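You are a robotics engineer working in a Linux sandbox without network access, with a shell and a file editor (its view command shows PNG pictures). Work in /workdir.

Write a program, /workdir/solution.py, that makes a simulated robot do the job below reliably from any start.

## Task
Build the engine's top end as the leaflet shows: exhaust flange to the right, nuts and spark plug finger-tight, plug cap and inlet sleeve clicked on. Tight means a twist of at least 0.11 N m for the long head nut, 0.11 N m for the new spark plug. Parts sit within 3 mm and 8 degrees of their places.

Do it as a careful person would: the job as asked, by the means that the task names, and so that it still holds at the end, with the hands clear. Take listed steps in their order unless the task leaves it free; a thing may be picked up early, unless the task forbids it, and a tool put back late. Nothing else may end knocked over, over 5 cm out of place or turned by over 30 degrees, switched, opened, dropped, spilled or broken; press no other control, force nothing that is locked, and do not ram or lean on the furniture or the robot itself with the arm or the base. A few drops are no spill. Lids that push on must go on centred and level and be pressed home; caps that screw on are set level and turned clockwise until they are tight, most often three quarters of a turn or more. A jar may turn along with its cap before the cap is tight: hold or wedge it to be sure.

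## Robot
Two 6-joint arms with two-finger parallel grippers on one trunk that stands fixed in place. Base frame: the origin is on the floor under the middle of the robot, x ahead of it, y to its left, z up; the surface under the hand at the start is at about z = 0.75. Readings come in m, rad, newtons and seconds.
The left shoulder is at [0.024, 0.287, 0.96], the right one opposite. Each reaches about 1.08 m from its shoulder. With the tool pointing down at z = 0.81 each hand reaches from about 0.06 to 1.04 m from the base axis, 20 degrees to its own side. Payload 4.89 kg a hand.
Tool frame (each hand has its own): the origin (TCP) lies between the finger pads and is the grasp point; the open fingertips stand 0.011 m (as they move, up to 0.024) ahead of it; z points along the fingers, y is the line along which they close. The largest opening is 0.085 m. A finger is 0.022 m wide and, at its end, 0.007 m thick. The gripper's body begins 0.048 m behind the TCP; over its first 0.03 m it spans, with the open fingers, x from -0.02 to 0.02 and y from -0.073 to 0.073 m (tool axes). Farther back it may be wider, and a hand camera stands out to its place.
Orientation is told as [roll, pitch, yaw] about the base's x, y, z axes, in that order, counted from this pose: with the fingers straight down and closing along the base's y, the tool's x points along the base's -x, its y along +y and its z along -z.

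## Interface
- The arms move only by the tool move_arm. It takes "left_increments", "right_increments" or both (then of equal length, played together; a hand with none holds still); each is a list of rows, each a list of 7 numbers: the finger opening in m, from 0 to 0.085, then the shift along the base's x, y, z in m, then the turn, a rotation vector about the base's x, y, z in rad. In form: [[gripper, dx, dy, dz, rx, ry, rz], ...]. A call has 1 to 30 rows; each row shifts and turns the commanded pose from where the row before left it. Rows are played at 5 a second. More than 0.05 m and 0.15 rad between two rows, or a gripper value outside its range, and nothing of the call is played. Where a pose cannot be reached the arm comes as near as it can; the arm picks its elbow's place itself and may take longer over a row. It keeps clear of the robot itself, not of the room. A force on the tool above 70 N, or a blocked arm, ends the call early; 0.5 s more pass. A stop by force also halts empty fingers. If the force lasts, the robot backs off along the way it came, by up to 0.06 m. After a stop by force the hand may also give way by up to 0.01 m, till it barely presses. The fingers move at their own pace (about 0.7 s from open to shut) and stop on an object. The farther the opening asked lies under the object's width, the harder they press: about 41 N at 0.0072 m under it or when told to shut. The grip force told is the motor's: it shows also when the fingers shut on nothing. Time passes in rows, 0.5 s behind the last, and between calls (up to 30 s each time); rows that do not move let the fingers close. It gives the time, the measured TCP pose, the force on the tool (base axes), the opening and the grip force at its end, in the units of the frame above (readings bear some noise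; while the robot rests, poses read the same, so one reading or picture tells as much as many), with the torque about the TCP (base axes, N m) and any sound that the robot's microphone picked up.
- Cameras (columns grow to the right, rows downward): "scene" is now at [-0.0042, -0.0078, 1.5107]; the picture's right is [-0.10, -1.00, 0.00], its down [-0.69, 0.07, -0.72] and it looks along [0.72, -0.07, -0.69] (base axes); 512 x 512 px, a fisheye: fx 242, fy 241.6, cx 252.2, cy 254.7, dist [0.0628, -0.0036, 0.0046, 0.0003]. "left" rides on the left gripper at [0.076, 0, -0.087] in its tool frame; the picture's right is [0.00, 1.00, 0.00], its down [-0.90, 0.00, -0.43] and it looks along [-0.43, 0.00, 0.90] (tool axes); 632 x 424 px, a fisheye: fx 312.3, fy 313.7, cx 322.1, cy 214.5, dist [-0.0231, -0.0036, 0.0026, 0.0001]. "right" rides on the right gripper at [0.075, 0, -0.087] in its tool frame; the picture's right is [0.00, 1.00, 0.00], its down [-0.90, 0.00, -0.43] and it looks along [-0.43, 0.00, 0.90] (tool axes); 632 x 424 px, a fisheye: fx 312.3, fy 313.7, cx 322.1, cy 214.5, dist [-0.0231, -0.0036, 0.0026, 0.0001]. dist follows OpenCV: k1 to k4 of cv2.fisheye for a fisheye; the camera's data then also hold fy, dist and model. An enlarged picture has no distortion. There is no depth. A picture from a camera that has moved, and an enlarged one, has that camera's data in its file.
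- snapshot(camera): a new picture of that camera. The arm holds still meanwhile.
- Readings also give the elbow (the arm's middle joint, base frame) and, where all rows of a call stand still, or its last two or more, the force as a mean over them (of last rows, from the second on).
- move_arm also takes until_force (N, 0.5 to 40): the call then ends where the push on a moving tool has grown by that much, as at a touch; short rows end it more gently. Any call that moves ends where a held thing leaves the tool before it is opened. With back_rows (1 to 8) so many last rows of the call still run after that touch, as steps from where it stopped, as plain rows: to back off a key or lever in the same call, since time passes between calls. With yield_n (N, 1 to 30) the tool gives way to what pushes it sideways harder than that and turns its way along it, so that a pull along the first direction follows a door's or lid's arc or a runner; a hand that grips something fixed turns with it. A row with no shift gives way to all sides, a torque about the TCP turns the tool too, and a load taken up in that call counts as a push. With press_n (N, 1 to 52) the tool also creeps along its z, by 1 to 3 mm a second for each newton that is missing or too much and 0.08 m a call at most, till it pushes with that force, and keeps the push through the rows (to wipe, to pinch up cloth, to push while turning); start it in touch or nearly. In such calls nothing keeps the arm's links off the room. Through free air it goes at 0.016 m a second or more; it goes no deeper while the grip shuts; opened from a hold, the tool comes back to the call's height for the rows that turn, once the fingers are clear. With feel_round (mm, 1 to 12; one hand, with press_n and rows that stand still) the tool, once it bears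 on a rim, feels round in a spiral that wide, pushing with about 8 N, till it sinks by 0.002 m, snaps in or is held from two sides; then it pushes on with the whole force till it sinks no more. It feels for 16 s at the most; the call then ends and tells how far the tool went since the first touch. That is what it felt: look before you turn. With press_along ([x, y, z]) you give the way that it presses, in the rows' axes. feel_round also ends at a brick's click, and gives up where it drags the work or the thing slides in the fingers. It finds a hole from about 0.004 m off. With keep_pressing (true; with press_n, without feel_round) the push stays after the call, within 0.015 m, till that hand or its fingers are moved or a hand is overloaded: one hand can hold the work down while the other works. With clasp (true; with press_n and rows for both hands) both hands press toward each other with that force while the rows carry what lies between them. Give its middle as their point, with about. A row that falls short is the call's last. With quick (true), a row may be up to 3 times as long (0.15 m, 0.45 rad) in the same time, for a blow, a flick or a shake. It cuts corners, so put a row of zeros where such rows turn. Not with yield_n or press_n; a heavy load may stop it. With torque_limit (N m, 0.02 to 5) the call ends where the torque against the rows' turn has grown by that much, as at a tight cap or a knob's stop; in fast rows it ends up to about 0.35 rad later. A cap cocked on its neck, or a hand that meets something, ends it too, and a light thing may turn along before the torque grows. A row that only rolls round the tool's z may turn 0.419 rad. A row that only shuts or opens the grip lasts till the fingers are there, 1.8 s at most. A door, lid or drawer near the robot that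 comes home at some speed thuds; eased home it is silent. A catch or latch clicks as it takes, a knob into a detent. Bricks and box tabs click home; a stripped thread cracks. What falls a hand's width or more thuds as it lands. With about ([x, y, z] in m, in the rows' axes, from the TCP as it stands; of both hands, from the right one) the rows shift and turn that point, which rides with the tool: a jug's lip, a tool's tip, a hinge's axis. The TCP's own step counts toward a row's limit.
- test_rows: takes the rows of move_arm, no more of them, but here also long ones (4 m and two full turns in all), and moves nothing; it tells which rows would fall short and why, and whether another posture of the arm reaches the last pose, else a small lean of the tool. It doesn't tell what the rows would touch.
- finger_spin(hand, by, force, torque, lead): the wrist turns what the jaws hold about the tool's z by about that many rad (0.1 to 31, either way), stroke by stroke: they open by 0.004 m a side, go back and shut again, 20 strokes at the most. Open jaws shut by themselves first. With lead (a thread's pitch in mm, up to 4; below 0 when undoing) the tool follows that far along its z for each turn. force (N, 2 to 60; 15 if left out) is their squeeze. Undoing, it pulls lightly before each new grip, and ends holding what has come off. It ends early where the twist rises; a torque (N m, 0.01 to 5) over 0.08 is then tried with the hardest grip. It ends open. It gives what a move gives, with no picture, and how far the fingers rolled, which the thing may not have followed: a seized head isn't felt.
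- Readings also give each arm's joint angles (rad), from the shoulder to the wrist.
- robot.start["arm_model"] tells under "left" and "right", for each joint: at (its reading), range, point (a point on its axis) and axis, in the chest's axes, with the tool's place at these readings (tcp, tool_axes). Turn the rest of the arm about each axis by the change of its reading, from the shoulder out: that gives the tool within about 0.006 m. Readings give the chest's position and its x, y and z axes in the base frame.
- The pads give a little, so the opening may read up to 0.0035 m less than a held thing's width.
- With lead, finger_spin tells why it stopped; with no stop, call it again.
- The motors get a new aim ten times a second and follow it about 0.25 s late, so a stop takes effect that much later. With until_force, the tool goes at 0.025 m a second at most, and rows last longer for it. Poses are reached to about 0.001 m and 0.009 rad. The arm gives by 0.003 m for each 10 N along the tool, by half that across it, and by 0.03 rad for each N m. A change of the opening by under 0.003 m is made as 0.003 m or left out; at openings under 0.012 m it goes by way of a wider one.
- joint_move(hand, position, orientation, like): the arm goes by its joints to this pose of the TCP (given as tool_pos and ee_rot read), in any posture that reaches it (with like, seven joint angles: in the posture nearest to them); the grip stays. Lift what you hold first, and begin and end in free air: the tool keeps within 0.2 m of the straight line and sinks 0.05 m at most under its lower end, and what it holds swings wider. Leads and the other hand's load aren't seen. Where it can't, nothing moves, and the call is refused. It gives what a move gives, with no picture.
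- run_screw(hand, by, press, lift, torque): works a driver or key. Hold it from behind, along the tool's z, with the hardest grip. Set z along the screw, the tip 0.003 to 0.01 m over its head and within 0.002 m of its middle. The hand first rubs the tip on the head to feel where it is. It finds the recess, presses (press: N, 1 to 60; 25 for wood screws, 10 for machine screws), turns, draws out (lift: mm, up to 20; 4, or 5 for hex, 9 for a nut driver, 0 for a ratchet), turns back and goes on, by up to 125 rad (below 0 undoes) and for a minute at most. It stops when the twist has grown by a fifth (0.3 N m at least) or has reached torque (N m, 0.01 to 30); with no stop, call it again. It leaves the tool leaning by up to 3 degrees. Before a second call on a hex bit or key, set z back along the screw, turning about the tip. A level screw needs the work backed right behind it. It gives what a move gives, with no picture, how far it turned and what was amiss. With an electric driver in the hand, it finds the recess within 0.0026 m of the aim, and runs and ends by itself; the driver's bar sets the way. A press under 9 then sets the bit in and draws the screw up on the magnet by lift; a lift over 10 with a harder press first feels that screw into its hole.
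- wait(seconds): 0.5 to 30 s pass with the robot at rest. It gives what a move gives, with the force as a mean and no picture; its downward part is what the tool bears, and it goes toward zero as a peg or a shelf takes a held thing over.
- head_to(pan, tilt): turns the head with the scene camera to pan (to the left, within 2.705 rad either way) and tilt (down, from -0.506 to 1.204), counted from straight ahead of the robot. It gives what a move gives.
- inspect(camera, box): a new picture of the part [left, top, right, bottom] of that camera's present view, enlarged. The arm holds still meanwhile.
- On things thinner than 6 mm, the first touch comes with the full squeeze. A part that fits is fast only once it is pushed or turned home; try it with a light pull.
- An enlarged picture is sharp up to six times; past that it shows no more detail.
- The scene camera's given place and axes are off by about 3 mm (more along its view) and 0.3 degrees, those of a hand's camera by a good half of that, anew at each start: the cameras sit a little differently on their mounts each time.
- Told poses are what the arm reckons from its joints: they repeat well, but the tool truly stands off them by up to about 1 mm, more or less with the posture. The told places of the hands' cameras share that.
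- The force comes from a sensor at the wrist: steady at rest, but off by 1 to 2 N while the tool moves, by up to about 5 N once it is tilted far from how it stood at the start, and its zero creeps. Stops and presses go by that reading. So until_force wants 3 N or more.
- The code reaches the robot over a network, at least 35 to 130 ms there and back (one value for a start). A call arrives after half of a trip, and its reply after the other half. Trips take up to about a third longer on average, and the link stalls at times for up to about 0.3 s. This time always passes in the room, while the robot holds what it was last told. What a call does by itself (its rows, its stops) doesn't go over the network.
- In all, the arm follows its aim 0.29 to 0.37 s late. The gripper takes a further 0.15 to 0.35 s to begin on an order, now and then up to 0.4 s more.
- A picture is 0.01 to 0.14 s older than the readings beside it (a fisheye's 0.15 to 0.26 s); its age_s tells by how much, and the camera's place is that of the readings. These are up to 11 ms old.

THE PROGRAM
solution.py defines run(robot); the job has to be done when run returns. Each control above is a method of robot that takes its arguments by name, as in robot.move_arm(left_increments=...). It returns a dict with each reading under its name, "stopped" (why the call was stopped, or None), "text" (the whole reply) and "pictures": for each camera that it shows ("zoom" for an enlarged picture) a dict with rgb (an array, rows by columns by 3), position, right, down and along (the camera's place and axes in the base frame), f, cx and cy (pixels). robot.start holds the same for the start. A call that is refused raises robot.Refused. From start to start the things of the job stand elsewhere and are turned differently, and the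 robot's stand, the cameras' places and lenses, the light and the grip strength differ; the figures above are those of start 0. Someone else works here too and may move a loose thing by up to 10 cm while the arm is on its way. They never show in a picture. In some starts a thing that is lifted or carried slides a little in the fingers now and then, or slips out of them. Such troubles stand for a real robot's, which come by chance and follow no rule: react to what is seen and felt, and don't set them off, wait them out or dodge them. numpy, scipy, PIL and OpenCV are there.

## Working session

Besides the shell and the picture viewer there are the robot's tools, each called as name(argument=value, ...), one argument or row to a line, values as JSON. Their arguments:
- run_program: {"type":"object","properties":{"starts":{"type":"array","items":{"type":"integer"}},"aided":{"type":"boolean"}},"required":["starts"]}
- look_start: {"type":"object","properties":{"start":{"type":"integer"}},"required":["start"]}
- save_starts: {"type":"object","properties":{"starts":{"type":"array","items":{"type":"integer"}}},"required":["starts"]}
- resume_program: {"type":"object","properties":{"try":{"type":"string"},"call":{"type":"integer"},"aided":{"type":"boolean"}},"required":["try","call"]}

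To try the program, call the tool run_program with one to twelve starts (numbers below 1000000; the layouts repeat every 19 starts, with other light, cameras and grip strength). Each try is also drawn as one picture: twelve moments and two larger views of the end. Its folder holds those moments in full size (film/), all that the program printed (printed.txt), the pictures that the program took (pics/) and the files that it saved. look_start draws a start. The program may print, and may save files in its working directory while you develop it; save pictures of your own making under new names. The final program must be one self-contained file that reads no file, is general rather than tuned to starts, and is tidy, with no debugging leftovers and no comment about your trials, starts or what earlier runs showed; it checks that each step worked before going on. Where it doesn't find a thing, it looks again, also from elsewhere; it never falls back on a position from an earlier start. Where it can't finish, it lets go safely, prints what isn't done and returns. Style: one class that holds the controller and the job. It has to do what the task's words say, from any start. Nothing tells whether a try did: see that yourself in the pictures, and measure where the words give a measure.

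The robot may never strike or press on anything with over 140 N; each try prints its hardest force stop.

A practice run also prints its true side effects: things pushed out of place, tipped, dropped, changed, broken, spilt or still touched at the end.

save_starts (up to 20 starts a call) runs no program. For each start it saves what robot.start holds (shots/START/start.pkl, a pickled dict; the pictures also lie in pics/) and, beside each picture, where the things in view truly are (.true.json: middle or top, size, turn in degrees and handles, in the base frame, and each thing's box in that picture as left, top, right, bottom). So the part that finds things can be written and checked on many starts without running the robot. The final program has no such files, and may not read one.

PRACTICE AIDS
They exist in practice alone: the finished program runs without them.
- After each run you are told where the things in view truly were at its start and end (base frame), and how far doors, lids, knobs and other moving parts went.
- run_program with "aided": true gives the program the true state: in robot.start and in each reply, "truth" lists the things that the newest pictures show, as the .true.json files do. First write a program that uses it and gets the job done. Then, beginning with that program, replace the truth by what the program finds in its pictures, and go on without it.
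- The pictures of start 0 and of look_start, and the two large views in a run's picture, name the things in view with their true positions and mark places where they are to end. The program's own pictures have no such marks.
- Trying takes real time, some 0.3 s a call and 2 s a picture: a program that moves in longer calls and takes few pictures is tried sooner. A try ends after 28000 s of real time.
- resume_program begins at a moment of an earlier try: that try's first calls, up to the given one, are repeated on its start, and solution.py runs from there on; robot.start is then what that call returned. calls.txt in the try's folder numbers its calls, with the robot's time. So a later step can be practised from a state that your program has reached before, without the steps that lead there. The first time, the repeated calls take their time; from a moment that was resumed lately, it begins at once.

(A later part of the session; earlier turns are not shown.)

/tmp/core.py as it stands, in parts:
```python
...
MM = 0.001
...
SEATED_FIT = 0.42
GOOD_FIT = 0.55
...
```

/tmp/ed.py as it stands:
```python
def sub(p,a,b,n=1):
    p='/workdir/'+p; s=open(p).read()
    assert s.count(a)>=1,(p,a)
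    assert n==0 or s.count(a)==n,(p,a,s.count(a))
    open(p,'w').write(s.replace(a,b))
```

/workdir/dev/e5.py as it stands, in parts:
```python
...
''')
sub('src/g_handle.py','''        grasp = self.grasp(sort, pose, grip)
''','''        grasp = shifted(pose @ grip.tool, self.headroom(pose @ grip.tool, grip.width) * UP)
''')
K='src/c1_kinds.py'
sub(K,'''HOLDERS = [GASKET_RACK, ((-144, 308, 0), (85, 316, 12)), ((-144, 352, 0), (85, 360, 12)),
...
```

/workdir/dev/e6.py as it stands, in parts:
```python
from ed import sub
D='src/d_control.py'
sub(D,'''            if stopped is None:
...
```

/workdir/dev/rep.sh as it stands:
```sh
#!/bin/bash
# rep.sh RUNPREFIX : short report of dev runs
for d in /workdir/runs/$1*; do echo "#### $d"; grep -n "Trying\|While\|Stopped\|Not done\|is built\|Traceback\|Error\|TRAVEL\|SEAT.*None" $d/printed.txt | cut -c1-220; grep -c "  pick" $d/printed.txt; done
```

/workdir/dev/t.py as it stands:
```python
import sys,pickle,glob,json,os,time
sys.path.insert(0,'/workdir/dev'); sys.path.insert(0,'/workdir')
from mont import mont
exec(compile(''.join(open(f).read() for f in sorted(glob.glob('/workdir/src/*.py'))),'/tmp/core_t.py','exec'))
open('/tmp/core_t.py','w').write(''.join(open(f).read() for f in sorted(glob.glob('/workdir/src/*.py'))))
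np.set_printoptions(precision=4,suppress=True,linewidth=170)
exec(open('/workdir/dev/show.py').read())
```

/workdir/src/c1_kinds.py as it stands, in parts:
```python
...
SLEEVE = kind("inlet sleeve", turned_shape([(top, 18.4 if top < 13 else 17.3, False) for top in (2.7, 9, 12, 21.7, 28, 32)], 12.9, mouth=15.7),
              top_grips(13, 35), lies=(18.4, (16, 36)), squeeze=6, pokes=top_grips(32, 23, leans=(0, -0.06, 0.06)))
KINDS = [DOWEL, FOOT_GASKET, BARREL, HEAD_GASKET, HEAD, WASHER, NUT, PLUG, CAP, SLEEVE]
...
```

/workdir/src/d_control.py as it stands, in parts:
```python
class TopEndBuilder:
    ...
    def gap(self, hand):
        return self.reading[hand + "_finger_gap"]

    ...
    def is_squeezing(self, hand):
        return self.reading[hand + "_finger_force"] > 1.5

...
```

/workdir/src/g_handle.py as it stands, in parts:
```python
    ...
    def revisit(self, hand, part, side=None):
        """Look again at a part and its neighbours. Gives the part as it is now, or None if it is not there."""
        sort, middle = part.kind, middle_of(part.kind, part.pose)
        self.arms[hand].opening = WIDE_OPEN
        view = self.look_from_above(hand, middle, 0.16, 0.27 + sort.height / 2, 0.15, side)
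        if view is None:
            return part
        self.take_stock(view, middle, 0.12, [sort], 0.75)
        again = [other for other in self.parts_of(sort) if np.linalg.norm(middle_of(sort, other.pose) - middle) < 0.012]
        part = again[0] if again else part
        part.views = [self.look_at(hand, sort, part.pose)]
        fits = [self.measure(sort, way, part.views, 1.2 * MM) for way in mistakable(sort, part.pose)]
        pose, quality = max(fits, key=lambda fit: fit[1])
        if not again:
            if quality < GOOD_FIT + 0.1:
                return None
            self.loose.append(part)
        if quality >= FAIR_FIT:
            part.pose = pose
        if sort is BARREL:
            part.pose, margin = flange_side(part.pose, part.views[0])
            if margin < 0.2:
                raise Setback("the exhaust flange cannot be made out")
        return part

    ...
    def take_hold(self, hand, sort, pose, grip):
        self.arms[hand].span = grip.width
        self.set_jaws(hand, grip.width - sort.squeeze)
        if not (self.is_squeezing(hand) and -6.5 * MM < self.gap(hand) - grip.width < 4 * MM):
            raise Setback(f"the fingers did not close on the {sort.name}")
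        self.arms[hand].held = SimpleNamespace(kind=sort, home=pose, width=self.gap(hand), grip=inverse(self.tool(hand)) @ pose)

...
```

```bash
cd /workdir && for s in 25 20; do echo == $s; grep TRACE runs/034_start$s/printed.txt; done; cat dev/ov.py; python3 dev/ov.py 034_start20 3 600 41 43 45 46 47 44
```

```text
== 25
TRACE sq 6 dz 0 shut 29.2/6 29.2/6 29.2/6 29.2/6 29.2/6 29.2/6 29.2/6 29.2/6 29.2/5
TRACE           lifted 29.2/5 29.2/5 29.2/5 29.2/6 29.2/5 29.2/6
TRACE sq 2 dz 0 shut 33.7/1 33.2/1 33.2/2 33.2/2 33.2/2 33.2/1 33.2/1 33.2/1 33.7/2
TRACE           lifted 33.2/1 33.2/1 33.2/2 33.2/2 33.2/1 33.2/2
TRACE sq 3.5 dz 0 shut 32.0/3 32.0/2 32.0/2 32.0/2 32.0/2 32.0/2 32.0/2 32.0/2 32.0/2
TRACE           lifted 32.0/2 32.0/2 32.0/2 32.0/2 32.0/2 32.0/3
TRACE sq 9 dz 0 shut 24.8/25 30.8/14! 31.3/17! 30.4/13! 28.4/11 27.5/8 27.5/8 27.5/8 27.5/9
TRACE           lifted 27.5/9 27.5/8 27.5/9 27.5/9 27.5/9 27.5/8
TRACE sq 14 dz 0 shut 25.2/18 25.2/18 25.2/18 25.2/18 25.2/18 25.2/18 25.2/18 25.2/18 25.2/18
TRACE           lifted 25.2/19 25.2/18 25.2/18 25.2/18 25.2/18 25.2/18
TRACE sq 6 dz 5 shut 32.8/4! 32.5/11! 29.9/4 29.9/4 29.9/4 29.9/4 29.9/4 29.9/4 29.9/4
TRACE           lifted 29.9/4 29.9/4 29.9/3 29.9/4 29.9/4 29.9/4
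TRACE sq 6 dz -6 shut 34.0/2! 34.0/2! 35.5/3! 26.4/22 32.8/3! 26.4/22 26.0/21 29.2/8 38.4/0!
TRACE           lifted 26.4/23 33.2/1! 33.2/4! 33.2/1! 35.2/2! 25.2/18
TRACE sq 3.5 dz 5 shut 31.3/3 31.3/3 31.3/3 31.3/3 31.3/2 31.3/3 31.3/2 31.3/3 31.3/3
TRACE           lifted 31.3/2 31.3/3 31.3/2 31.3/3 31.3/2 31.3/3
TRACE sq 6 dz 0 shut 28.1/7 28.1/7 28.1/7 28.1/7 28.1/7 28.1/7 28.1/7 28.1/7 28.1/7
TRACE           lifted 28.1/7 28.1/7 28.1/7 28.1/7 28.1/7 28.1/8
TRACE sq 2 dz 0 shut 33.2/2 33.2/1 33.2/1 33.2/1 33.2/1 33.2/1 33.2/1 33.2/1 33.2/1
TRACE           lifted 33.2/1 33.2/1 33.2/2 33.2/1 33.2/1 33.2/1
TRACE sq 3.5 dz 0 shut 32.0/2 32.0/2 32.0/2 32.0/3 32.0/2 32.0/2 32.0/2 32.0/2 32.0/2
TRACE           lifted 32.0/2 32.0/2 32.0/2 32.0/2 32.0/1 32.0/2
TRACE sq 9 dz 0 shut 26.9/11 27.5/9 27.5/8 27.5/9 27.5/8 27.5/9 27.5/8 27.5/9 27.5/8
TRACE           lifted 27.5/9 27.5/8 27.5/8 27.5/8 27.5/8 27.5/8
== 20
TRACE sq 6 dz 0 shut 30.8/4 30.8/4 30.8/4 30.8/4 30.8/4 30.8/4 30.8/4 30.8/4 30.8/4
TRACE           lifted 30.8/3 30.8/4 30.8/4 30.8/4 30.8/4 30.8/3
TRACE sq 2 dz 0 shut 42.8/0! 33.7/1 33.7/1 33.7/1 33.7/0 33.7/1 33.7/0 33.7/0 33.7/1
TRACE           lifted 33.7/0 33.7/1 33.7/1 33.7/1 33.7/0 33.7/1
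TRACE sq 3.5 dz 0 shut 32.5/2 32.5/2 32.5/2 32.5/2 32.5/2 32.5/2 32.5/2 32.5/2 32.5/2
TRACE           lifted 32.5/2 32.5/2 32.5/2 32.5/2 32.5/2 32.5/1
TRACE sq 9 dz 0 shut 28.7/6 28.7/7 28.7/7 28.7/7 28.7/7 28.7/7 28.7/7 28.7/7 28.7/7
TRACE           lifted 28.4/6 28.4/7 28.7/7 28.4/7 28.7/7 28.7/7
TRACE sq 14 dz 0 shut 26.0/14 26.0/14 26.0/14 26.0/14 26.0/15 26.0/14 26.0/14 26.0/14 26.0/14
TRACE           lifted 26.0/14 26.0/14 26.0/14 26.0/14 26.0/14 26.0/14
TRACE sq 6 dz 5 shut 30.4/4 30.4/4 30.4/4 30.4/4 30.4/4 30.4/4 30.4/4 30.4/4 30.4/4
TRACE           lifted 30.4/3 30.4/4 30.4/4 30.4/4 30.4/3 30.4/4
TRACE sq 6 dz -6 shut 31.3/5 31.3/5 31.3/6 31.3/5 31.3/6 31.3/5 31.3/6 31.3/5 31.3/5
TRACE           lifted 31.3/5 31.3/5 31.3/5 31.3/5 31.3/5 31.3/5
TRACE sq 3.5 dz 5 shut 32.5/2 32.5/2 32.5/3 32.5/2 32.5/2 32.5/2 32.5/2 32.5/1 32.5/2
TRACE           lifted 32.5/2 32.5/2 32.5/2 32.5/2 32.5/2 32.5/2
TRACE sq 6 dz 0 shut 30.8/3 30.8/4 30.8/3 30.8/3 30.8/3 30.8/4 30.8/4 30.8/4 30.8/4
TRACE           lifted 30.4/4 30.4/3 30.4/3 30.4/3 30.4/3 30.4/3
TRACE sq 2 dz 0 shut 33.7/1 33.7/2 33.7/1 33.7/1 33.7/1 33.7/0 33.7/1 33.7/1 33.7/1
TRACE           lifted 33.7/1 33.7/1 33.7/1 33.7/1 33.7/1 33.7/1
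TRACE sq 3.5 dz 0 shut 32.5/2 32.5/2 32.5/2 32.5/2 32.5/2 32.5/2 32.5/2 32.5/2 32.5/2
TRACE           lifted 32.5/2 32.5/2 32.5/2 32.5/2 32.5/2 32.5/2
TRACE sq 9 dz 0 shut 28.4/6 28.7/7 28.7/6 28.7/7 28.7/6 28.7/7 28.7/6 28.7/7 28.7/7
TRACE           lifted 28.4/6 28.4/7 28.4/7 28.4/7 28.4/7 28.4/7
# ov.py RUNDIR cols size n1 n2 ... : overlays of fits / plain views
from t import *
by={k.name:k for k in KINDS+[ENGINE]}
d='/workdir/runs/'+sys.argv[1]; ims=[]
for n in sys.argv[4:]:
    f=glob.glob(f'{d}/{int(n):03d}_*.fit')
    if f:
        F=pickle.load(open(f[0],'rb')); v=loadview(d+'/'+F['view']); K=by[F['kind']]; im=draw(v,placed(F['end'],seen_edges(K,F['end'],v,F['screens']))); t=os.path.basename(f[0])[:-4]+f" {F['q']:.2f}"
    else:
        f=glob.glob(f'{d}/{int(n):03d}_*.png'); im=cv2.imread(f[0]); t=os.path.basename(f[0])[:-4]
    cv2.putText(im,t,(4,22),0,.75,(0,255,255),2); ims.append(im)
mont(ims,int(sys.argv[2]),int(sys.argv[3]))
```

View /tmp/m.png

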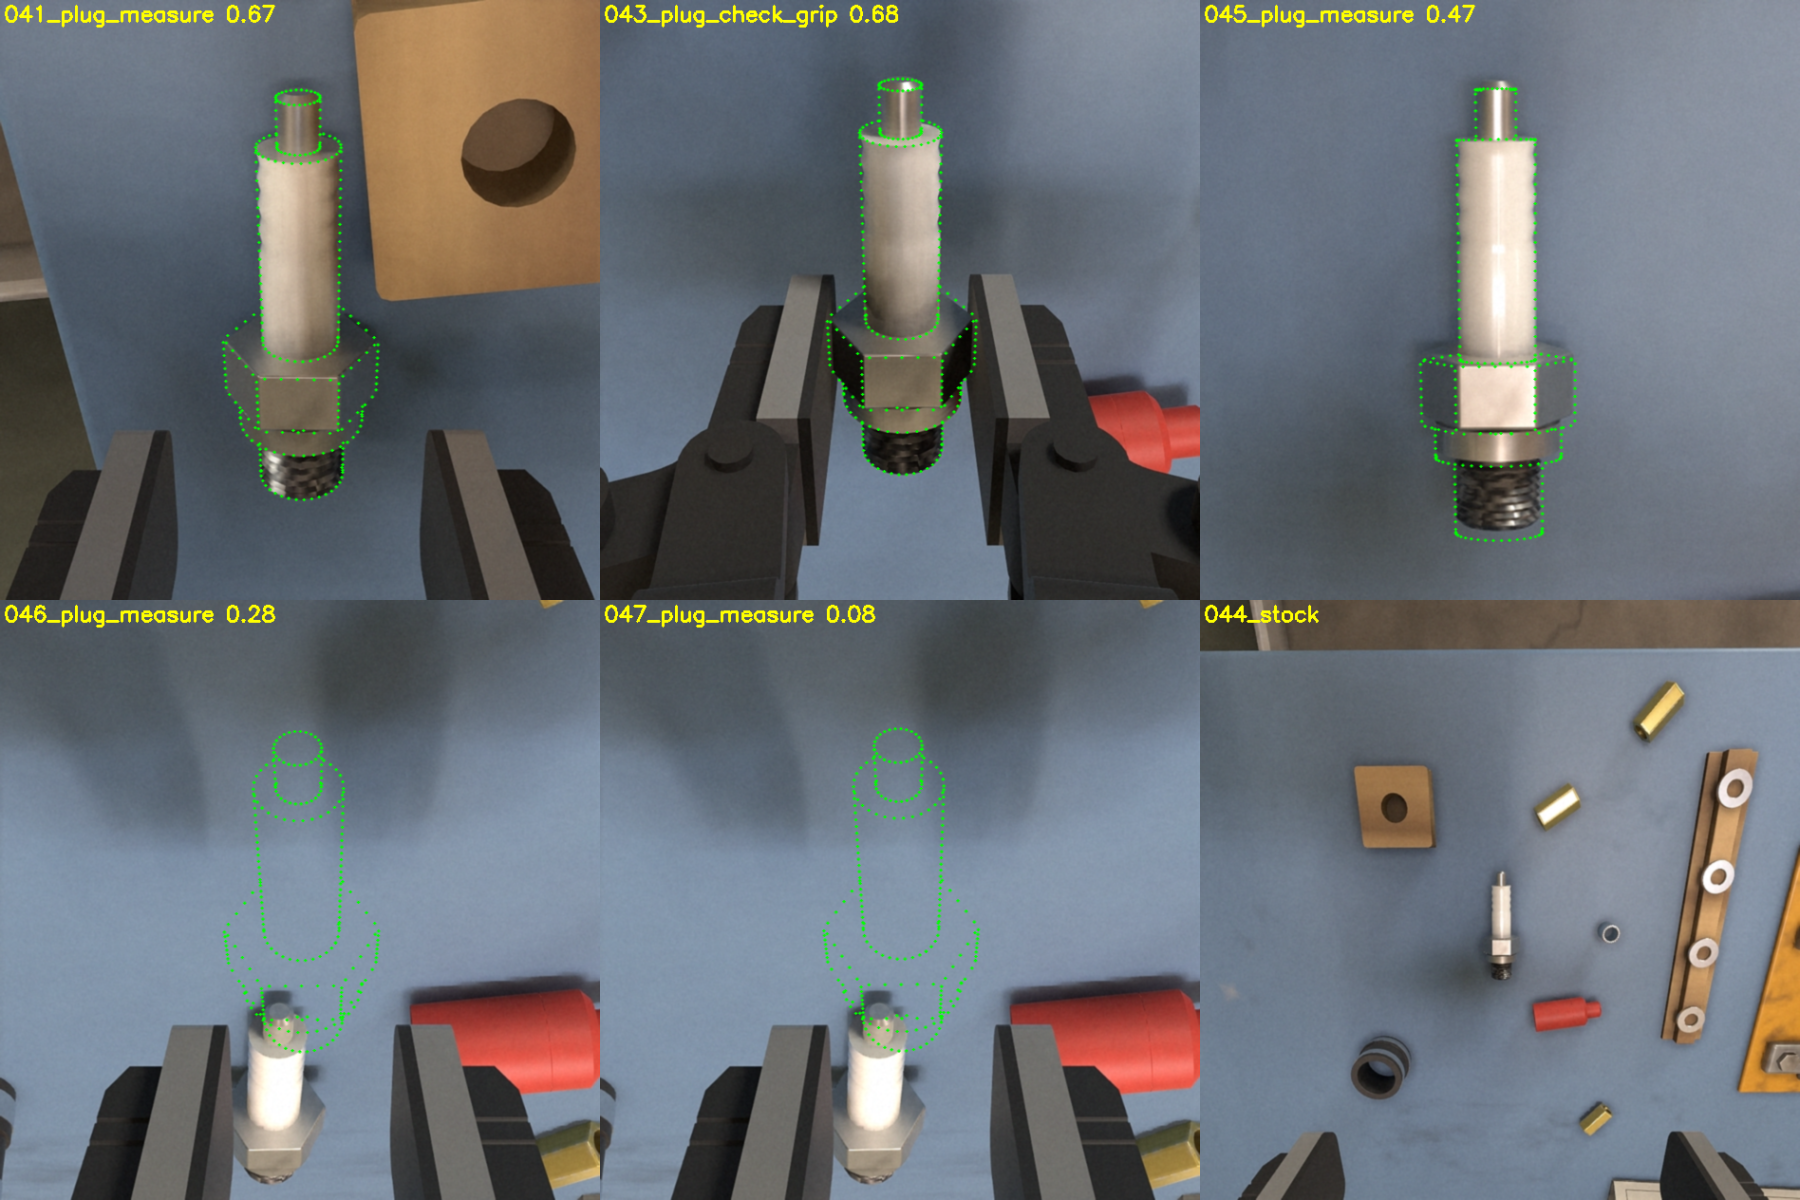

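```bash
cd /workdir/dev && python3 - <<'EOF'
from ed import sub
sub('src/c1_kinds.py','lies=(18.4, (16, 36)), squeeze=6','lies=(18.4, (16, 35)), squeeze=4')
sub('src/d_control.py','"_finger_force"] > 1.5','"_finger_force"] > 0.8')
sub('src/g_handle.py','-6.5 * MM < self.gap(hand) - grip.width','-8 * MM < self.gap(hand) - grip.width')
sub('src/g_handle.py','''        if not again:
            if quality < GOOD_FIT + 0.1:
                return None
            self.loose.append(part)
''','''        self.loose = [other for other in self.loose if other is not part]
        if quality < (GOOD_FIT + 0.1 if not again else SEATED_FIT if part.score < 1 else 0):
            return None
        self.loose.append(part)
''')
EOF
cd .. && ./build.sh dev/full.py
```

```text
2007 solution.py
```

run_program(
  starts=[27,30,31,33],
)

```text
start 27: the program ran to its end; ended at 1902 s after 616 calls; force stops 0; side effects: none; picture: runs/035_start27/film.png
truly, at the start (base frame, m): green foot gasket middle [0.805, 0.265, 0.763], turned -90.0 degrees; cylinder barrel middle [0.688, 0.127, 0.785], turned -94.0 degrees; copper head gasket middle [0.682, 0.265, 0.763], turned -90.0 degrees; cylinder head middle [0.835, 0.134, 0.765], turned -18.0 degrees; hollow dowel middle [0.856, -0.213, 0.758], turned 58.0 degrees; hollow dowel middle [0.733, -0.427, 0.758], turned 68.0 degrees; head washer middle [0.743, -0.218, 0.763], turned -90.0 degrees; head washer middle [0.651, -0.218, 0.763], turned -90.0 degrees; head washer middle [0.697, -0.218, 0.763], turned -90.0 degrees; head washer middle [0.789, -0.218, 0.763], turned -90.0 degrees; long head nut middle [0.656, -0.309, 0.756], turned 41.0 degrees; long head nut middle [0.736, -0.283, 0.756], turned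 39.0 degrees; long head nut middle [0.895, -0.291, 0.756], turned -82.0 degrees; long head nut middle [0.828, -0.333, 0.756], turned 43.0 degrees; new spark plug middle [0.81, -0.476, 0.76], turned 151.0 degrees; red plug cap middle [0.88, -0.393, 0.76], turned -15.0 degrees
truly, at the end (base frame, m): green foot gasket middle [0.775, -0.07, 0.799], turned -180.0 degrees; cylinder barrel middle [0.775, -0.077, 0.834], turned -90.0 degrees; copper head gasket middle [0.775, -0.07, 0.87], turned 0.0 degrees; cylinder head middle [0.775, -0.07, 0.886], turned -90.0 degrees; hollow dowel middle [0.807, -0.103, 0.806], turned 58.0 degrees; hollow dowel middle [0.743, -0.038, 0.806], turned -156.0 degrees; head washer middle [0.742, -0.037, 0.888], turned -130.0 degrees; head washer middle [0.807, -0.102, 0.888], turned -133.0 degrees; head washer middle [0.743, -0.102, 0.888], turned -45.0 degrees; head washer middle [0.807, -0.037, 0.888], turned -45.0 degrees; long head nut middle [0.742, -0.038, 0.901], turned -51.0 degrees; long head nut middle [0.742, -0.103, 0.901], turned -43.0 degrees; long head nut middle [0.808, -0.038, 0.901], turned -107.0 degrees; long head nut middle [0.807, -0.103, 0.901], turned 129.0 degrees; new spark plug middle [0.775, -0.07, 0.912], turned -150.0 degrees; red plug cap middle [0.775, -0.07, 0.942], turned -61.0 degrees
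843.7 #580 r press_n=15: tcp [  0.1   0.2 237.7] F [-4.2 -1.9 15. ] gap 0.0/26.1 
1845.0 #581 r press_n=1: tcp [  0.1   0.2 237.8] F [-2.2 -1.3  3. ] gap 0.0/25.7 
    fit 281_plug_engine_in q 0.51 d [0.7 1.  0. ] t [ 0.  -0.  -0.1]
    fit 282_cap_fit_in_seat q 0.74 d [-0.  -0.  -0.2] t [ 0.1 -0.7  0. ]
  SEAT red plug cap (array([ 0.2,  0. , -0.2]), np.float64(0.7))
STATE n16 call 584 clock 1847.8
===== 16 inlet sleeve
    stock 283 at [ -24. -290.] + -
    fit 284_sleeve_measure q 0.89 d [-0.1 -1.   0.1] t [ 0. -0.  0.]
    fit 285_sleeve_measure q 0.56 d [ 0.9 -0.8 -0. ] t [-0.  0. -0.]
  pick inlet sleeve right at [ -25.  -290.5   16.1] lean 7 w 35/44 cost 0.2 -> seat
    fit 286_sleeve_measure q 0.82 d [-0.7 -0.2  0.2] t [ 0. -0. -0.]
1859.3 #591 r until_force=6: tcp [ -28.1 -291.    37.2] F [-1.1 -1.7  0.3] gap 44.4/0.1 
1862.3 #593 r : tcp [ -28.  -291.2   36.5] F [-1.8 -1.   0.5] gap 32.4/1.8 stopped in row 3 (right hand): the held thing left the tool
1864.3 #594 r jaws 31.0: tcp [ -28.  -291.1   36.9] F [-1.9 -1.1  0.9] gap 31.6/3.2 
    fit 287_engine_engine_in q 0.86 d [0.4 0.4 0. ] t [ 0.  0. -0.]
    fit 288_sleeve_check_grip q 0.68 d [-0.  -0.2 -0.1] t [ 0.  -0.6 -0. ]
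1875.6 #601 r settled [ 0.2 -0.1 -0.2]: tcp [-83.4  -0.6  92.3] part [-81.4   0.3  55.7] F [-1.8 -0.8 -0.8] gap 34.8/18.1 
1877.9 #602 r until_force=5: tcp [-83.8  -0.8  82. ] part [-81.8   0.1  45.4] F [-1.6 -0.9  2.8] gap 34.8/18.4 
    fit 289_sleeve_check_grip q 0.69 d [ 0.1 -0.1 -0.2] t [ 0.  -0.1 -0. ]
1879.9 #604 r jaws 39.8: tcp [-83.8  -0.6  80.8] part [-81.8   0.2  44.4] F [-1.4 -0.8  0.4] gap 40.0/0.1 
    fit 290_engine_engine_in q 0.80 d [-0.2  0.8 -0. ] t [ 0. -0. -0.]
    fit 291_sleeve_fit_in_seat q 0.67 d [ 1.2 -0.2  0.5] t [-0.  -0.3 -0. ]
  SEAT inlet sleeve (array([ 1.2, -0.2,  0.5]), np.float64(0.3))
1888.7 #609 r until_force=4: tcp [-82.4   0.  100.3] F [-1.2 -2.1  0.6] gap 23.2/0.2 stopped in row 9 (right hand): FORCE
1890.4 #610 r press_n=15: tcp [-82.4   0.3 100. ] F [-4.7 -3.3 14.7] gap 23.6/1.0 
1893.2 #611 r press_n=28: tcp [-82.5   0.6  99. ] F [-7.5 -2.  28.5] gap 22.3/7.4 heard: snap
1894.6 #612 r press_n=1: tcp [-82.6   0.2  99. ] F [-1.5 -1.6  0.2] gap 23.6/0.1 stopped in row 3 (right hand): the held thing left the tool
    fit 292_engine_engine_in q 0.69 d [-0.5  0.4 -0. ] t [ 0.  0. -0.]
    fit 293_sleeve_fit_in_seat q 0.66 d [0.6 0.1 0. ] t [-0.  -0.5 -0. ]
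  SEAT inlet sleeve (array([0.7, 0.1, 0. ]), np.float64(0.5))
The top end is built.

start 30: the program ran to its end; ended at 616 s after 277 calls; force stops 0; side effects: none; picture: runs/035_start30/film.png
truly, at the start (base frame, m): green foot gasket middle [0.805, 0.215, 0.763], turned -90.0 degrees; cylinder barrel middle [0.722, 0.077, 0.785], turned 94.0 degrees; copper head gasket middle [0.681, 0.214, 0.763], turned -92.0 degrees; cylinder head middle [0.855, 0.079, 0.765], turned 81.0 degrees; hollow dowel middle [0.635, -0.223, 0.758], turned 158.0 degrees; hollow dowel middle [0.847, -0.392, 0.758], turned -66.0 degrees; head washer middle [0.743, -0.268, 0.763], turned -90.0 degrees; head washer middle [0.651, -0.268, 0.763], turned -90.0 degrees; head washer middle [0.697, -0.268, 0.763], turned -90.0 degrees; head washer middle [0.789, -0.268, 0.763], turned -90.0 degrees; long head nut middle [0.659, -0.344, 0.756], turned 158.0 degrees; long head nut middle [0.801, -0.412, 0.756], turned -156.0 degrees; long head nut middle [0.884, -0.257, 0.756], turned -1.0 degrees; long head nut middle [0.739, -0.378, 0.756], turned -38.0 degrees; new spark plug middle [0.694, -0.568, 0.76], turned 146.0 degrees; red plug cap middle [0.885, -0.307, 0.76], turned 176.0 degrees
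truly, at the end (base frame, m): green foot gasket middle [0.775, -0.12, 0.799], turned -90.0 degrees; cylinder barrel middle [0.775, -0.127, 0.834], turned -90.0 degrees; copper head gasket middle [0.774, -0.12, 0.87], turned -90.0 degrees; cylinder head middle [0.839, 0.0, 0.776], turned 49.0 degrees; hollow dowel middle [0.807, -0.153, 0.806], turned 86.0 degrees; hollow dowel middle [0.742, -0.088, 0.806], turned -27.0 degrees; head washer middle [0.743, -0.268, 0.763], turned -90.0 degrees; head washer middle [0.651, -0.268, 0.763], turned -90.0 degrees; head washer middle [0.697, -0.268, 0.763], turned -90.0 degrees; head washer middle [0.789, -0.268, 0.763], turned -90.0 degrees; long head nut middle [0.659, -0.344, 0.756], turned 158.0 degrees; long head nut middle [0.801, -0.412, 0.756], turned -156.0 degrees; long head nut middle [0.884, -0.257, 0.756], turned -1.0 degrees; long head nut middle [0.739, -0.378, 0.756], turned -38.0 degrees; new spark plug middle [0.694, -0.568, 0.76], turned 146.0 degrees; red plug cap middle [0.885, -0.307, 0.76], turned 176.0 degrees
s 46.3: tcp [ 41.6 141.7  65.4] F [0.3 0.  0.9] gap 46.4/0.1 
    stock 136 at [ 65. 124.] + -
    fit 137_head_measure q 0.15 d [-1.1 -0.8 -0. ] t [ 0.  -0.   0.8]
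    fit 138_head_measure q 0.11 d [ 3.  -0.7  0. ] t [0.  0.  1.6]
  pick cylinder head left at [ 65.  124.4  15. ] lean 7 w 32/41 cost 2.0 -> seat
    fit 139_head_measure q 0.13 d [-0.6  0.2 -0.1] t [0.  0.  0.6]
Trying again: the cylinder head is not as it was seen.
 528.9 #242 l jaws 46.3: tcp [ 39.7 145.7  66.5] F [ 0.   0.1 -0.8] gap 46.4/0.1 
    stock 140 at [ 65. 124.] + -
    fit 141_head_measure q 0.22 d [ 0.1 -3.6  0.1] t [-0.  -0.  -2.9]
    fit 142_head_measure q 0.20 d [-0.5 -4.8  0.1] t [-0.  -0.  -0.4]
  pick cylinder head right at [ 65.  124.4  15. ] lean 7 w 32/41 cost 2.3 -> seat
    fit 143_head_measure q 0.16 d [0.2 0.2 0. ] t [ 0.   0.  -0.8]
Trying again: the cylinder head is not as it was seen.
 548.1 #251 r jaws 46.7: tcp [ 40.1 145.5  66.9] F [0.2 0.6 1.1] gap 46.8/0.1 
    stock 144 at [ 65. 124.] + -
    fit 145_head_measure q 0.30 d [-1.5 -5.   0.2] t [ 0.  -0.   0.2]
    fit 146_head_measure q 0.08 d [-0.2 -1.8  0.1] t [-0.   0.  -0.7]
  pick cylinder head left at [ 65.  124.4  15. ] lean 7 w 31/40 cost 2.6 -> seat
    fit 147_head_measure q 0.19 d [-1.9 -1.9  0.4] t [-0.  -0.  -0.7]
Trying again: the cylinder head is not as it was seen.
 570.3 #260 l jaws 45.2: tcp [ 87.1 150.5  67.9] F [-0.5  0.2 -0.8] gap 45.2/0.1 
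    stock 148 at [ 65. 124.] + -
    fit 149_head_measure q 0.22 d [ 0.2  1.6 -0. ] t [-0.   0.  -1.1]
    fit 150_head_measure q 0.18 d [0.1 1.6 0. ] t [-0.   0.  -0.9]
  pick cylinder head left at [ 65.  122.4  15. ] lean 7 w 32/41 cost 2.9 -> seat
    fit 151_head_measure q 0.24 d [-1.2  0.9  0.1] t [-0.   0.  -0.7]
Trying again: the cylinder head is not as it was seen.
 591.3 #269 l jaws 46.7: tcp [ 40.9 144.2  67.7] F [-0.1  0.6 -0.4] gap 46.8/0.1 
    stock 152 at [ 65. 122.] + -
    fit 153_head_measure q 0.29 d [-1.5 -3.   0. ] t [ 0.  -0.   0.9]
    fit 154_head_measure q 0.18 d [-1.5 -2.2  0. ] t [-0.  -0.  -0.3]
  pick cylinder head left at [ 65.  122.4  15. ] lean 0 w 31/40 cost 3.2 -> seat
    fit 155_head_measure q 0.15 d [-1.3 -0.2 -0. ] t [-0.  -0.  -4.7]
Trying again: the cylinder head is not as it was seen.
Stopped: the cylinder head could not be fitted.
Not done: cylinder head, head washer, head washer, head washer, head washer, long head nut, long head nut, long head nut, long head nut, new spark plug, red plug cap, inlet sleeve.

start 31: the program ran to its end; ended at 1960 s after 637 calls; force stops 0; side effects: none; picture: runs/035_start31/film.png
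truly, at the start (base frame, m): green foot gasket middle [0.805, 0.315, 0.763], turned -90.0 degrees; cylinder barrel middle [0.645, 0.179, 0.785], turned 81.0 degrees; copper head gasket middle [0.682, 0.315, 0.763], turned -90.0 degrees; cylinder head middle [0.791, 0.14, 0.765], turned -19.0 degrees; hollow dowel middle [0.625, -0.115, 0.758], turned 159.0 degrees; hollow dowel middle [0.77, -0.37, 0.758], turned -30.0 degrees; head washer middle [0.743, -0.168, 0.763], turned -90.0 degrees; head washer middle [0.651, -0.168, 0.763], turned -90.0 degrees; head washer middle [0.697, -0.168, 0.763], turned -90.0 degrees; head washer middle [0.789, -0.168, 0.763], turned -90.0 degrees; long head nut middle [0.717, -0.289, 0.756], turned -99.0 degrees; long head nut middle [0.632, -0.251, 0.756], turned 115.0 degrees; long head nut middle [0.843, -0.157, 0.756], turned -116.0 degrees; long head nut middle [0.794, -0.13, 0.756], turned -19.0 degrees; new spark plug middle [0.823, -0.308, 0.76], turned -21.0 degrees; red plug cap middle [0.828, -0.236, 0.773], turned -105.0 degrees
truly, at the end (base frame, m): green foot gasket middle [0.775, -0.02, 0.799], turned 0.0 degrees; cylinder barrel middle [0.775, -0.028, 0.834], turned -90.0 degrees; copper head gasket middle [0.775, -0.02, 0.87], turned 180.0 degrees; cylinder head middle [0.775, -0.02, 0.886], turned 90.0 degrees; hollow dowel middle [0.807, -0.053, 0.806], turned 83.0 degrees; hollow dowel middle [0.742, 0.012, 0.806], turned 90.0 degrees; head washer middle [0.743, -0.053, 0.888], turned -45.0 degrees; head washer middle [0.743, 0.013, 0.888], turned -137.0 degrees; head washer middle [0.808, 0.013, 0.888], turned -45.0 degrees; head washer middle [0.807, -0.052, 0.888], turned -123.0 degrees; long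 head nut middle [0.742, 0.012, 0.901], turned 9.0 degrees; long head nut middle [0.808, 0.012, 0.901], turned 74.0 degrees; long head nut middle [0.742, -0.053, 0.901], turned -114.0 degrees; new spark plug middle [0.775, -0.02, 0.912], turned -144.0 degrees; red plug cap middle [0.775, -0.02, 0.942], turned -90.0 degrees; inlet sleeve middle [0.693, -0.02, 0.81], turned 65.0 degrees
t hand): FORCE
1893.7 #600 r press_n=15: tcp [  0.3   0.2 239.1] F [-1.   0.8 14.5] gap 0.0/27.6 
1895.4 #601 r press_n=28: tcp [  0.5   0.1 238. ] F [-3.1 -0.3 26.2] gap 0.0/27.4 heard: snap
1896.7 #602 r press_n=1: tcp [  0.3  -0.3 238.1] F [-0.5  0.7  3.2] gap 0.0/27.8 
    fit 313_plug_engine_in q 0.50 d [1. 1. 0.] t [ 0. -0. -0.]
    fit 314_cap_fit_in_seat q 0.80 d [ 0.2  0.1 -0.2] t [ 0.  -0.8  0. ]
  SEAT red plug cap (array([ 0.5,  0.1, -0.2]), np.float64(0.8))
STATE n16 call 605 clock 1899.5
===== 16 inlet sleeve
    stock 315 at [ 122. -303.] + -
    fit 316_sleeve_measure q 0.84 d [0.3 0.5 0.2] t [-0. -0.  0.]
    fit 317_sleeve_measure q 0.58 d [ 1.3  0.3 -0. ] t [-0. -0.  0.]
  pick inlet sleeve right at [ 121.3 -304.2   16.2] lean 7 w 35/44 cost 0.2 -> seat
    fit 318_sleeve_measure q 0.84 d [-0.5 -0.   0.2] t [ 0. -0. -0.]
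1911.7 #612 r until_force=6: tcp [ 118.  -304.2   37.1] F [-0.3  1.7  0. ] gap 43.9/0.0 
1914.5 #614 r jaws 31.0: tcp [ 118.  -304.2   37.6] F [-0.4  1.5  0.9] gap 32.0/2.4 
    fit 319_engine_engine_in q 0.99 d [1.2 0.4 0.1] t [-0.  0. -0.]
    fit 320_sleeve_check_grip q 0.74 d [-0.1  0.3  0.5] t [-0.  -0.3  0. ]
1936.3 #623 r settled [-0.7 -0.3 -0.2]: tcp [-84.1  -0.8  93.3] part [-81.4   0.2  55.7] F [0.  1.2 0.1] gap 34.7/13.3 
1938.8 #624 r until_force=5: tcp [-83.9  -0.6  82.6] part [-81.2   0.4  45. ] F [-0.5  1.   0.9] gap 34.7/13.5 stopped in row 8 (right hand): FORCE
    fit 321_sleeve_check_grip q 0.70 d [-0.2  0.  -0.1] t [-0.  0.  0.]
1940.8 #626 r jaws 39.7: tcp [-83.9  -0.6  82.6] part [-81.1   0.5  45.1] F [-0.5  1.4  0. ] gap 40.1/0.0 
    fit 322_engine_engine_in q 0.69 d [-0.3  0.1 -0. ] t [ 0.  0. -0.]
    fit 323_sleeve_fit_in_seat q 0.67 d [1.1 0.4 0.4] t [-0.1 -0.3 -0. ]
  SEAT inlet sleeve (array([1.2, 0.3, 0.4]), np.float64(0.4))
1948.8 #631 r until_force=4: tcp [-82.3   0.2 100.8] F [-0.3  1.2  1.5] gap 23.1/0.0 stopped in row 8 (right hand): FORCE
1950.5 #632 r press_n=15: tcp [-82.4   0.3  99.4] F [-4.6 -0.4 15.4] gap 23.5/1.5 heard: snap
1951.8 #633 r press_n=1: tcp [-81.7   0.5  99.4] F [-0.3  1.6  1. ] gap 23.1/0.2 
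    fit 324_engine_engine_in q 0.69 d [-0.1  0.2 -0. ] t [ 0.  0. -0.]
    fit 325_sleeve_fit_in_seat q 0.63 d [0.5 0.1 0.2] t [-0.2 -0.4 -0. ]
    fit 326_sleeve_fit_in_seat q 0.61 d [ 0.2  0.1 -2.9] t [-0.1 -0.5 -0. ]
    fit 327_sleeve_fit_in_seat q 0.59 d [-0.9 -0.2 -5.7] t [-0.8 -0.7 -0. ]
  SEAT inlet sleeve (array([0.6, 0. , 0.2]), np.float64(0.4))
The top end is built.

start 33: the program ran to its end; ended at 1950 s after 639 calls; force stops 0; side effects: none; picture: runs/035_start33/film.png
truly, at the start (base frame, m): green foot gasket middle [0.805, 0.265, 0.763], turned -90.0 degrees; cylinder barrel middle [0.668, 0.091, 0.785], turned -122.0 degrees; copper head gasket middle [0.682, 0.265, 0.763], turned -90.0 degrees; cylinder head middle [0.826, 0.133, 0.765], turned -88.0 degrees; hollow dowel middle [0.747, -0.457, 0.758], turned -145.0 degrees; hollow dowel middle [0.845, -0.283, 0.758], turned -95.0 degrees; head washer middle [0.743, -0.218, 0.763], turned -90.0 degrees; head washer middle [0.651, -0.218, 0.763], turned -90.0 degrees; head washer middle [0.697, -0.218, 0.763], turned -90.0 degrees; head washer middle [0.789, -0.218, 0.763], turned -90.0 degrees; long head nut middle [0.602, -0.196, 0.756], turned 49.0 degrees; long head nut middle [0.694, -0.364, 0.756], turned 172.0 degrees; long head nut middle [0.924, -0.266, 0.756], turned -74.0 degrees; long head nut middle [0.838, -0.186, 0.756], turned 74.0 degrees; new spark plug middle [0.652, -0.458, 0.76], turned 118.0 degrees; red plug cap middle [0.771, -0.328, 0.76], turned -142.0 degrees
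truly, at the end (base frame, m): green foot gasket middle [0.775, -0.07, 0.799], turned 180.0 degrees; cylinder barrel middle [0.775, -0.077, 0.834], turned -90.0 degrees; copper head gasket middle [0.775, -0.07, 0.87], turned 0.0 degrees; cylinder head middle [0.775, -0.07, 0.886], turned -89.0 degrees; hollow dowel middle [0.743, -0.038, 0.806], turned -23.0 degrees; hollow dowel middle [0.808, -0.103, 0.806], turned -110.0 degrees; head washer middle [0.807, -0.037, 0.888], turned -45.0 degrees; head washer middle [0.808, -0.102, 0.888], turned -135.0 degrees; head washer middle [0.742, -0.102, 0.888], turned -45.0 degrees; head washer middle [0.742, -0.038, 0.888], turned -135.0 degrees; long head nut middle [0.742, -0.103, 0.901], turned 79.0 degrees; long head nut middle [0.742, -0.037, 0.901], turned 129.0 degrees; long head nut middle [0.808, -0.037, 0.901], turned -106.0 degrees; new spark plug middle [0.775, -0.07, 0.912], turned 110.0 degrees; red plug cap middle [0.775, -0.07, 0.942], turned -49.0 degrees; inlet sleeve middle [0.693, -0.07, 0.81], turned -116.0 degrees
r press_n=1: tcp [  0.5  -0.2 238.5] F [-0.7 -0.8  1.5] gap 0.0/22.6 
    fit 260_plug_engine_in q 0.53 d [0.9 0.9 0. ] t [ 0.  -0.  -0.2]
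    fit 261_cap_fit_in_seat q 0.80 d [ 0.1  0.2 -0.3] t [-0.1 -0.7 -0. ]
  SEAT red plug cap (array([ 0.4,  0.2, -0.3]), np.float64(0.7))
STATE n16 call 608 clock 1893.9
===== 16 inlet sleeve
    stock 262 at [ 146. -286.] + -
    fit 263_sleeve_measure q 0.75 d [-1.  -1.1  0.1] t [ 0. -0. -0.]
    fit 264_sleeve_measure q 0.37 d [-0.4 -1.9 -0.1] t [0. 0. 0.]
  pick inlet sleeve right at [ 146.6 -286.7   16.1] lean 7 w 35/44 cost 0.2 -> seat
    fit 265_sleeve_measure q 0.69 d [-0.1  0.1  0.3] t [-0. -0.  0.]
1905.8 #615 r until_force=6: tcp [ 143.3 -286.7   37.7] F [-0.7 -0.1  0.9] gap 44.0/0.0 
1908.5 #617 r jaws 31.0: tcp [ 143.4 -286.6   38.2] F [-0.3 -0.5  1.6] gap 32.0/2.0 
    fit 266_engine_engine_in q 0.49 d [0.4 0.4 0. ] t [ 0.  0. -0.]
    fit 267_sleeve_check_grip q 0.58 d [ 0.1 -0.   0.1] t [-0.  -0.5  0. ]
1922.9 #623 r settled [-0.2  0.2  0.3]: tcp [-84.5  -0.1  94.1] part [-81.8   0.7  56.2] F [-0.8 -0.2  0.5] gap 34.8/10.8 
1925.4 #624 r until_force=5: tcp [-84.2   0.3  83.4] part [-81.4   1.1  45.5] F [-1.1 -0.6  4. ] gap 34.8/10.7 
    fit 268_sleeve_check_grip q 0.58 d [ 0.2  0.1 -0.1] t [-0.   0.1  0. ]
1927.6 #626 r jaws 39.8: tcp [-84.3  -0.1  81.5] part [-81.7   0.7  43.7] F [-0.5 -0.4  1. ] gap 40.0/0.1 
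    fit 269_engine_engine_in q 0.97 d [-0.3  0.7 -0.1] t [ 0. -0. -0.]
    fit 270_sleeve_fit_in_seat q 0.64 d [1.  0.2 0.3] t [-0.1 -0.4 -0. ]
    fit 271_sleeve_fit_in_seat q 0.67 d [ 0.2  0.2 -1.4] t [ 0.  -0.7 -0. ]
  SEAT inlet sleeve (array([1.1, 0.2, 0.3]), np.float64(0.4))
1935.6 #631 r until_force=4: tcp [-82.2  -0.1 101.1] F [-1.  -0.4  1.3] gap 23.2/0.1 stopped in row 8 (right hand): FORCE
1937.3 #632 r press_n=15: tcp [-82.2  -0.  100.8] F [-3.7 -1.8 15. ] gap 23.2/0.7 
1938.9 #633 r press_n=28: tcp [-82.1   0.4 100.6] F [-6.5 -3.  27.4] gap 24.4/3.2 
1940.6 #634 r press_n=40: tcp [-82.1   0.5  99.3] F [-9.5 -4.  40.1] gap 25.2/6.2 heard: snap
1942.0 #635 r press_n=1: tcp [-82.3  -0.  100.1] F [-0.7 -0.6  1.7] gap 22.8/0.1 stopped in row 3 (right hand): the held thing left the tool
    fit 272_engine_engine_in q 1.00 d [-0.3  0.7 -0.1] t [ 0.  0. -0.]
    fit 273_sleeve_fit_in_seat q 0.62 d [0.3 0.1 0.2] t [-0.3 -0.4 -0. ]
    fit 274_sleeve_fit_in_seat q 0.65 d [-0.1  0.  -2.6] t [-0.1 -0.6 -0. ]
  SEAT inlet sleeve (array([ 0.4, -0. ,  0.2]), np.float64(0.5))
The top end is built.
```

```bash
cd /workdir && dev/rep.sh 035; awk '/===== 5/{f=1} f{print}' runs/035_start30/printed.txt | cut -c1-210 | head -50
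```

```text
#### /workdir/runs/035_start27
468:The top end is built.
23
#### /workdir/runs/035_start30
96:Trying again: the cylinder barrel is not as it was seen.
155:Trying again: the left arm stopped in row 12 (left hand): the held thing left the tool; the commanded pose is now the measured one.
163:Trying again: the cylinder head is not as it was seen.
170:Trying again: the cylinder head is not as it was seen.
177:Trying again: the cylinder head is not as it was seen.
184:Trying again: the cylinder head is not as it was seen.
191:Trying again: the cylinder head is not as it was seen.
198:Trying again: the cylinder head is not as it was seen.
205:Trying again: the cylinder head is not as it was seen.
212:Trying again: the cylinder head is not as it was seen.
219:Trying again: the cylinder head is not as it was seen.
220:Stopped: the cylinder head could not be fitted.
221:Not done: cylinder head, head washer, head washer, head washer, head washer, long head nut, long head nut, long head nut, long head nut, new spark plug, red plug cap, inlet sleeve.
16
#### /workdir/runs/035_start31
298:Trying again: the right arm stopped in row 5 (right hand): the held thing left the tool; the commanded pose is now the measured one.
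495:The top end is built.
24
#### /workdir/runs/035_start33
348:Trying again: the right arm stopped in row 5 (right hand): the held thing left the tool; the commanded pose is now the measured one.
490:The top end is built.
24
===== 5 cylinder head
    stock 114 at [ 82. 202.] + -
    fit 115_head_measure q 0.80 d [-0.5 -2.6  0.9] t [-0.  -0.   1.5]
    fit 116_head_measure q 0.61 d [-0.5 -2.6  0.8] t [-0.  -0.   1.5]
  pick cylinder head left at [ 81.6 199.4  15.9] lean 7 w 32/41 cost 0.5 -> seat
    fit 117_head_measure q 0.74 d [ 0.   0.1 -0. ] t [-0. -0. -0.]
 417.8 #187 l until_force=6: tcp [ 49.2 204.2  42.6] F [ 0.  -0.1 -0.5] gap 41.3/0.0 
 420.5 #189 l jaws 20.4: tcp [ 49.1 204.2  42.7] F [-1.  -0.4 -0.5] gap 32.4/41.6 
    fit 118_head_check_grip q 0.73 d [ 0.3 -0.5  0. ] t [-0.   0.  -0.1]
 425.5 #192 l : tcp [ 22.4  77.4 221. ] part [ 55.1  76.6 179.3] F [-0.5  0.2 -0.8] gap 20.3/0.2 heard: thud | stopped in row 12 (left hand): the held thing left the tool
Trying again: the left arm stopped in row 12 (left hand): the held thing left the tool; the commanded pose is now the measured one.
 428.2 #194 l jaws 35.4: tcp [ 22.4  77.2 221. ] part [ 55.   76.4 179.2] F [ 0.4  0.3 -0.6] gap 35.1/0.1 
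    stock 119 at [55. 76.] + head[67, 122]1.8 -
    stock 120 at [ 67. 122.] + -
    fit 121_head_measure q 0.20 d [-0.5 -0.7  0. ] t [-0.  -0.   0.9]
    fit 122_head_measure q 0.12 d [-0.   0.1  0. ] t [-0.  -0.   1.4]
  pick cylinder head left at [ 67.  122.4  15. ] lean 0 w 32/41 cost 0.5 -> seat
    fit 123_head_measure q 0.19 d [-0.7  0.5 -0.1] t [-0.   0.   3.9]
Trying again: the cylinder head is not as it was seen.
 458.1 #206 l jaws 46.7: tcp [ 44.7 141.4  66. ] F [-0.1 -0.1 -0.6] gap 46.8/0.2 
    stock 124 at [ 67. 122.] + -
    fit 125_head_measure q 0.22 d [-0.8 -0.6  0. ] t [ 0.  -0.   1.1]
    fit 126_head_measure q 0.12 d [-0.2  0.4  0. ] t [-0.  -0.   1.4]
  pick cylinder head left at [ 67.  122.4  15. ] lean 14 w 32/41 cost 0.9 -> seat
    fit 127_head_measure q 0.17 d [-0.4  0.5 -0.2] t [-0.  -0.   1.9]
Trying again: the cylinder head is not as it was seen.
 469.4 #214 l jaws 46.3: tcp [ 40.1 145.   67.5] F [ 0.2  0.5 -1.1] gap 46.0/0.0 
    stock 128 at [ 67. 122.] + -
    fit 129_head_measure q 0.27 d [ 0.2 -1.3 -0.1] t [-0.   0.  -1.1]
    fit 130_head_measure q 0.23 d [-0.5 -0.9  0.1] t [ 0.   0.  -0.4]
  pick cylinder head right at [ 65.  120.4  15. ] lean 0 w 32/41 cost 1.3 -> seat
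    fit 131_head_measure q 0.18 d [-0.3  0.6 -0.1] t [-0.   0.   3.7]
Trying again: the cylinder head is not as it was seen.
 488.1 #223 r jaws 47.1: tcp [ 42.  138.4  65.5] F [0.4 0.4 0.6] gap 46.8/0.0 
    stock 132 at [ 65. 120.] + -
    fit 133_head_measure q 0.27 d [-1.5 -1.3  0. ] t [ 0.  -0.  -3.1]
    fit 134_head_measure q 0.19 d [-1.4 -1.4 -0. ] t [-0. -0. -3.]
  pick cylinder head right at [ 65.  124.4  15. ] lean 0 w 32/41 cost 1.6 -> seat
    fit 135_head_measure q 0.21 d [ 0.1 -3.   0. ] t [-0.  -0.   0.2]
Trying again: the cylinder head is not as it was seen.
 506.9 #232 r jaws 46.3: tcp [ 41.6 141.7  65.4] F [0.3 0.  0.9] gap 46.4/0.1 
    stock 136 at [ 65. 124.] + -
    fit 137_head_measure q 0.15 d [-1.1 -0.8 -0. ] t [ 0.  -0.   0.8]
    fit 138_head_measure q 0.11 d [ 3.  -0.7  0. ] t [0.  0.  1.6]
  pick cylinder head left at [ 65.  124.4  15. ] lean 7 w 32/41 cost 2.0 -> seat
    fit 139_head_measure q 0.13 d [-0.6  0.2 -0.1] t [0.  0.  0.6]
Trying again: the cylinder head is not as it was seen.
 528.9 #242 l jaws 46.3: tcp [ 39.7 145.7  66.5] F [ 0.   0.1 -0.8] gap 46.4/0.1 
    stock 140 at [ 65. 124.] + -
    fit 141_head_measure q 0.22 d [ 0.1 -3.6  0.1] t [-0.  -0.  -2.9]
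```

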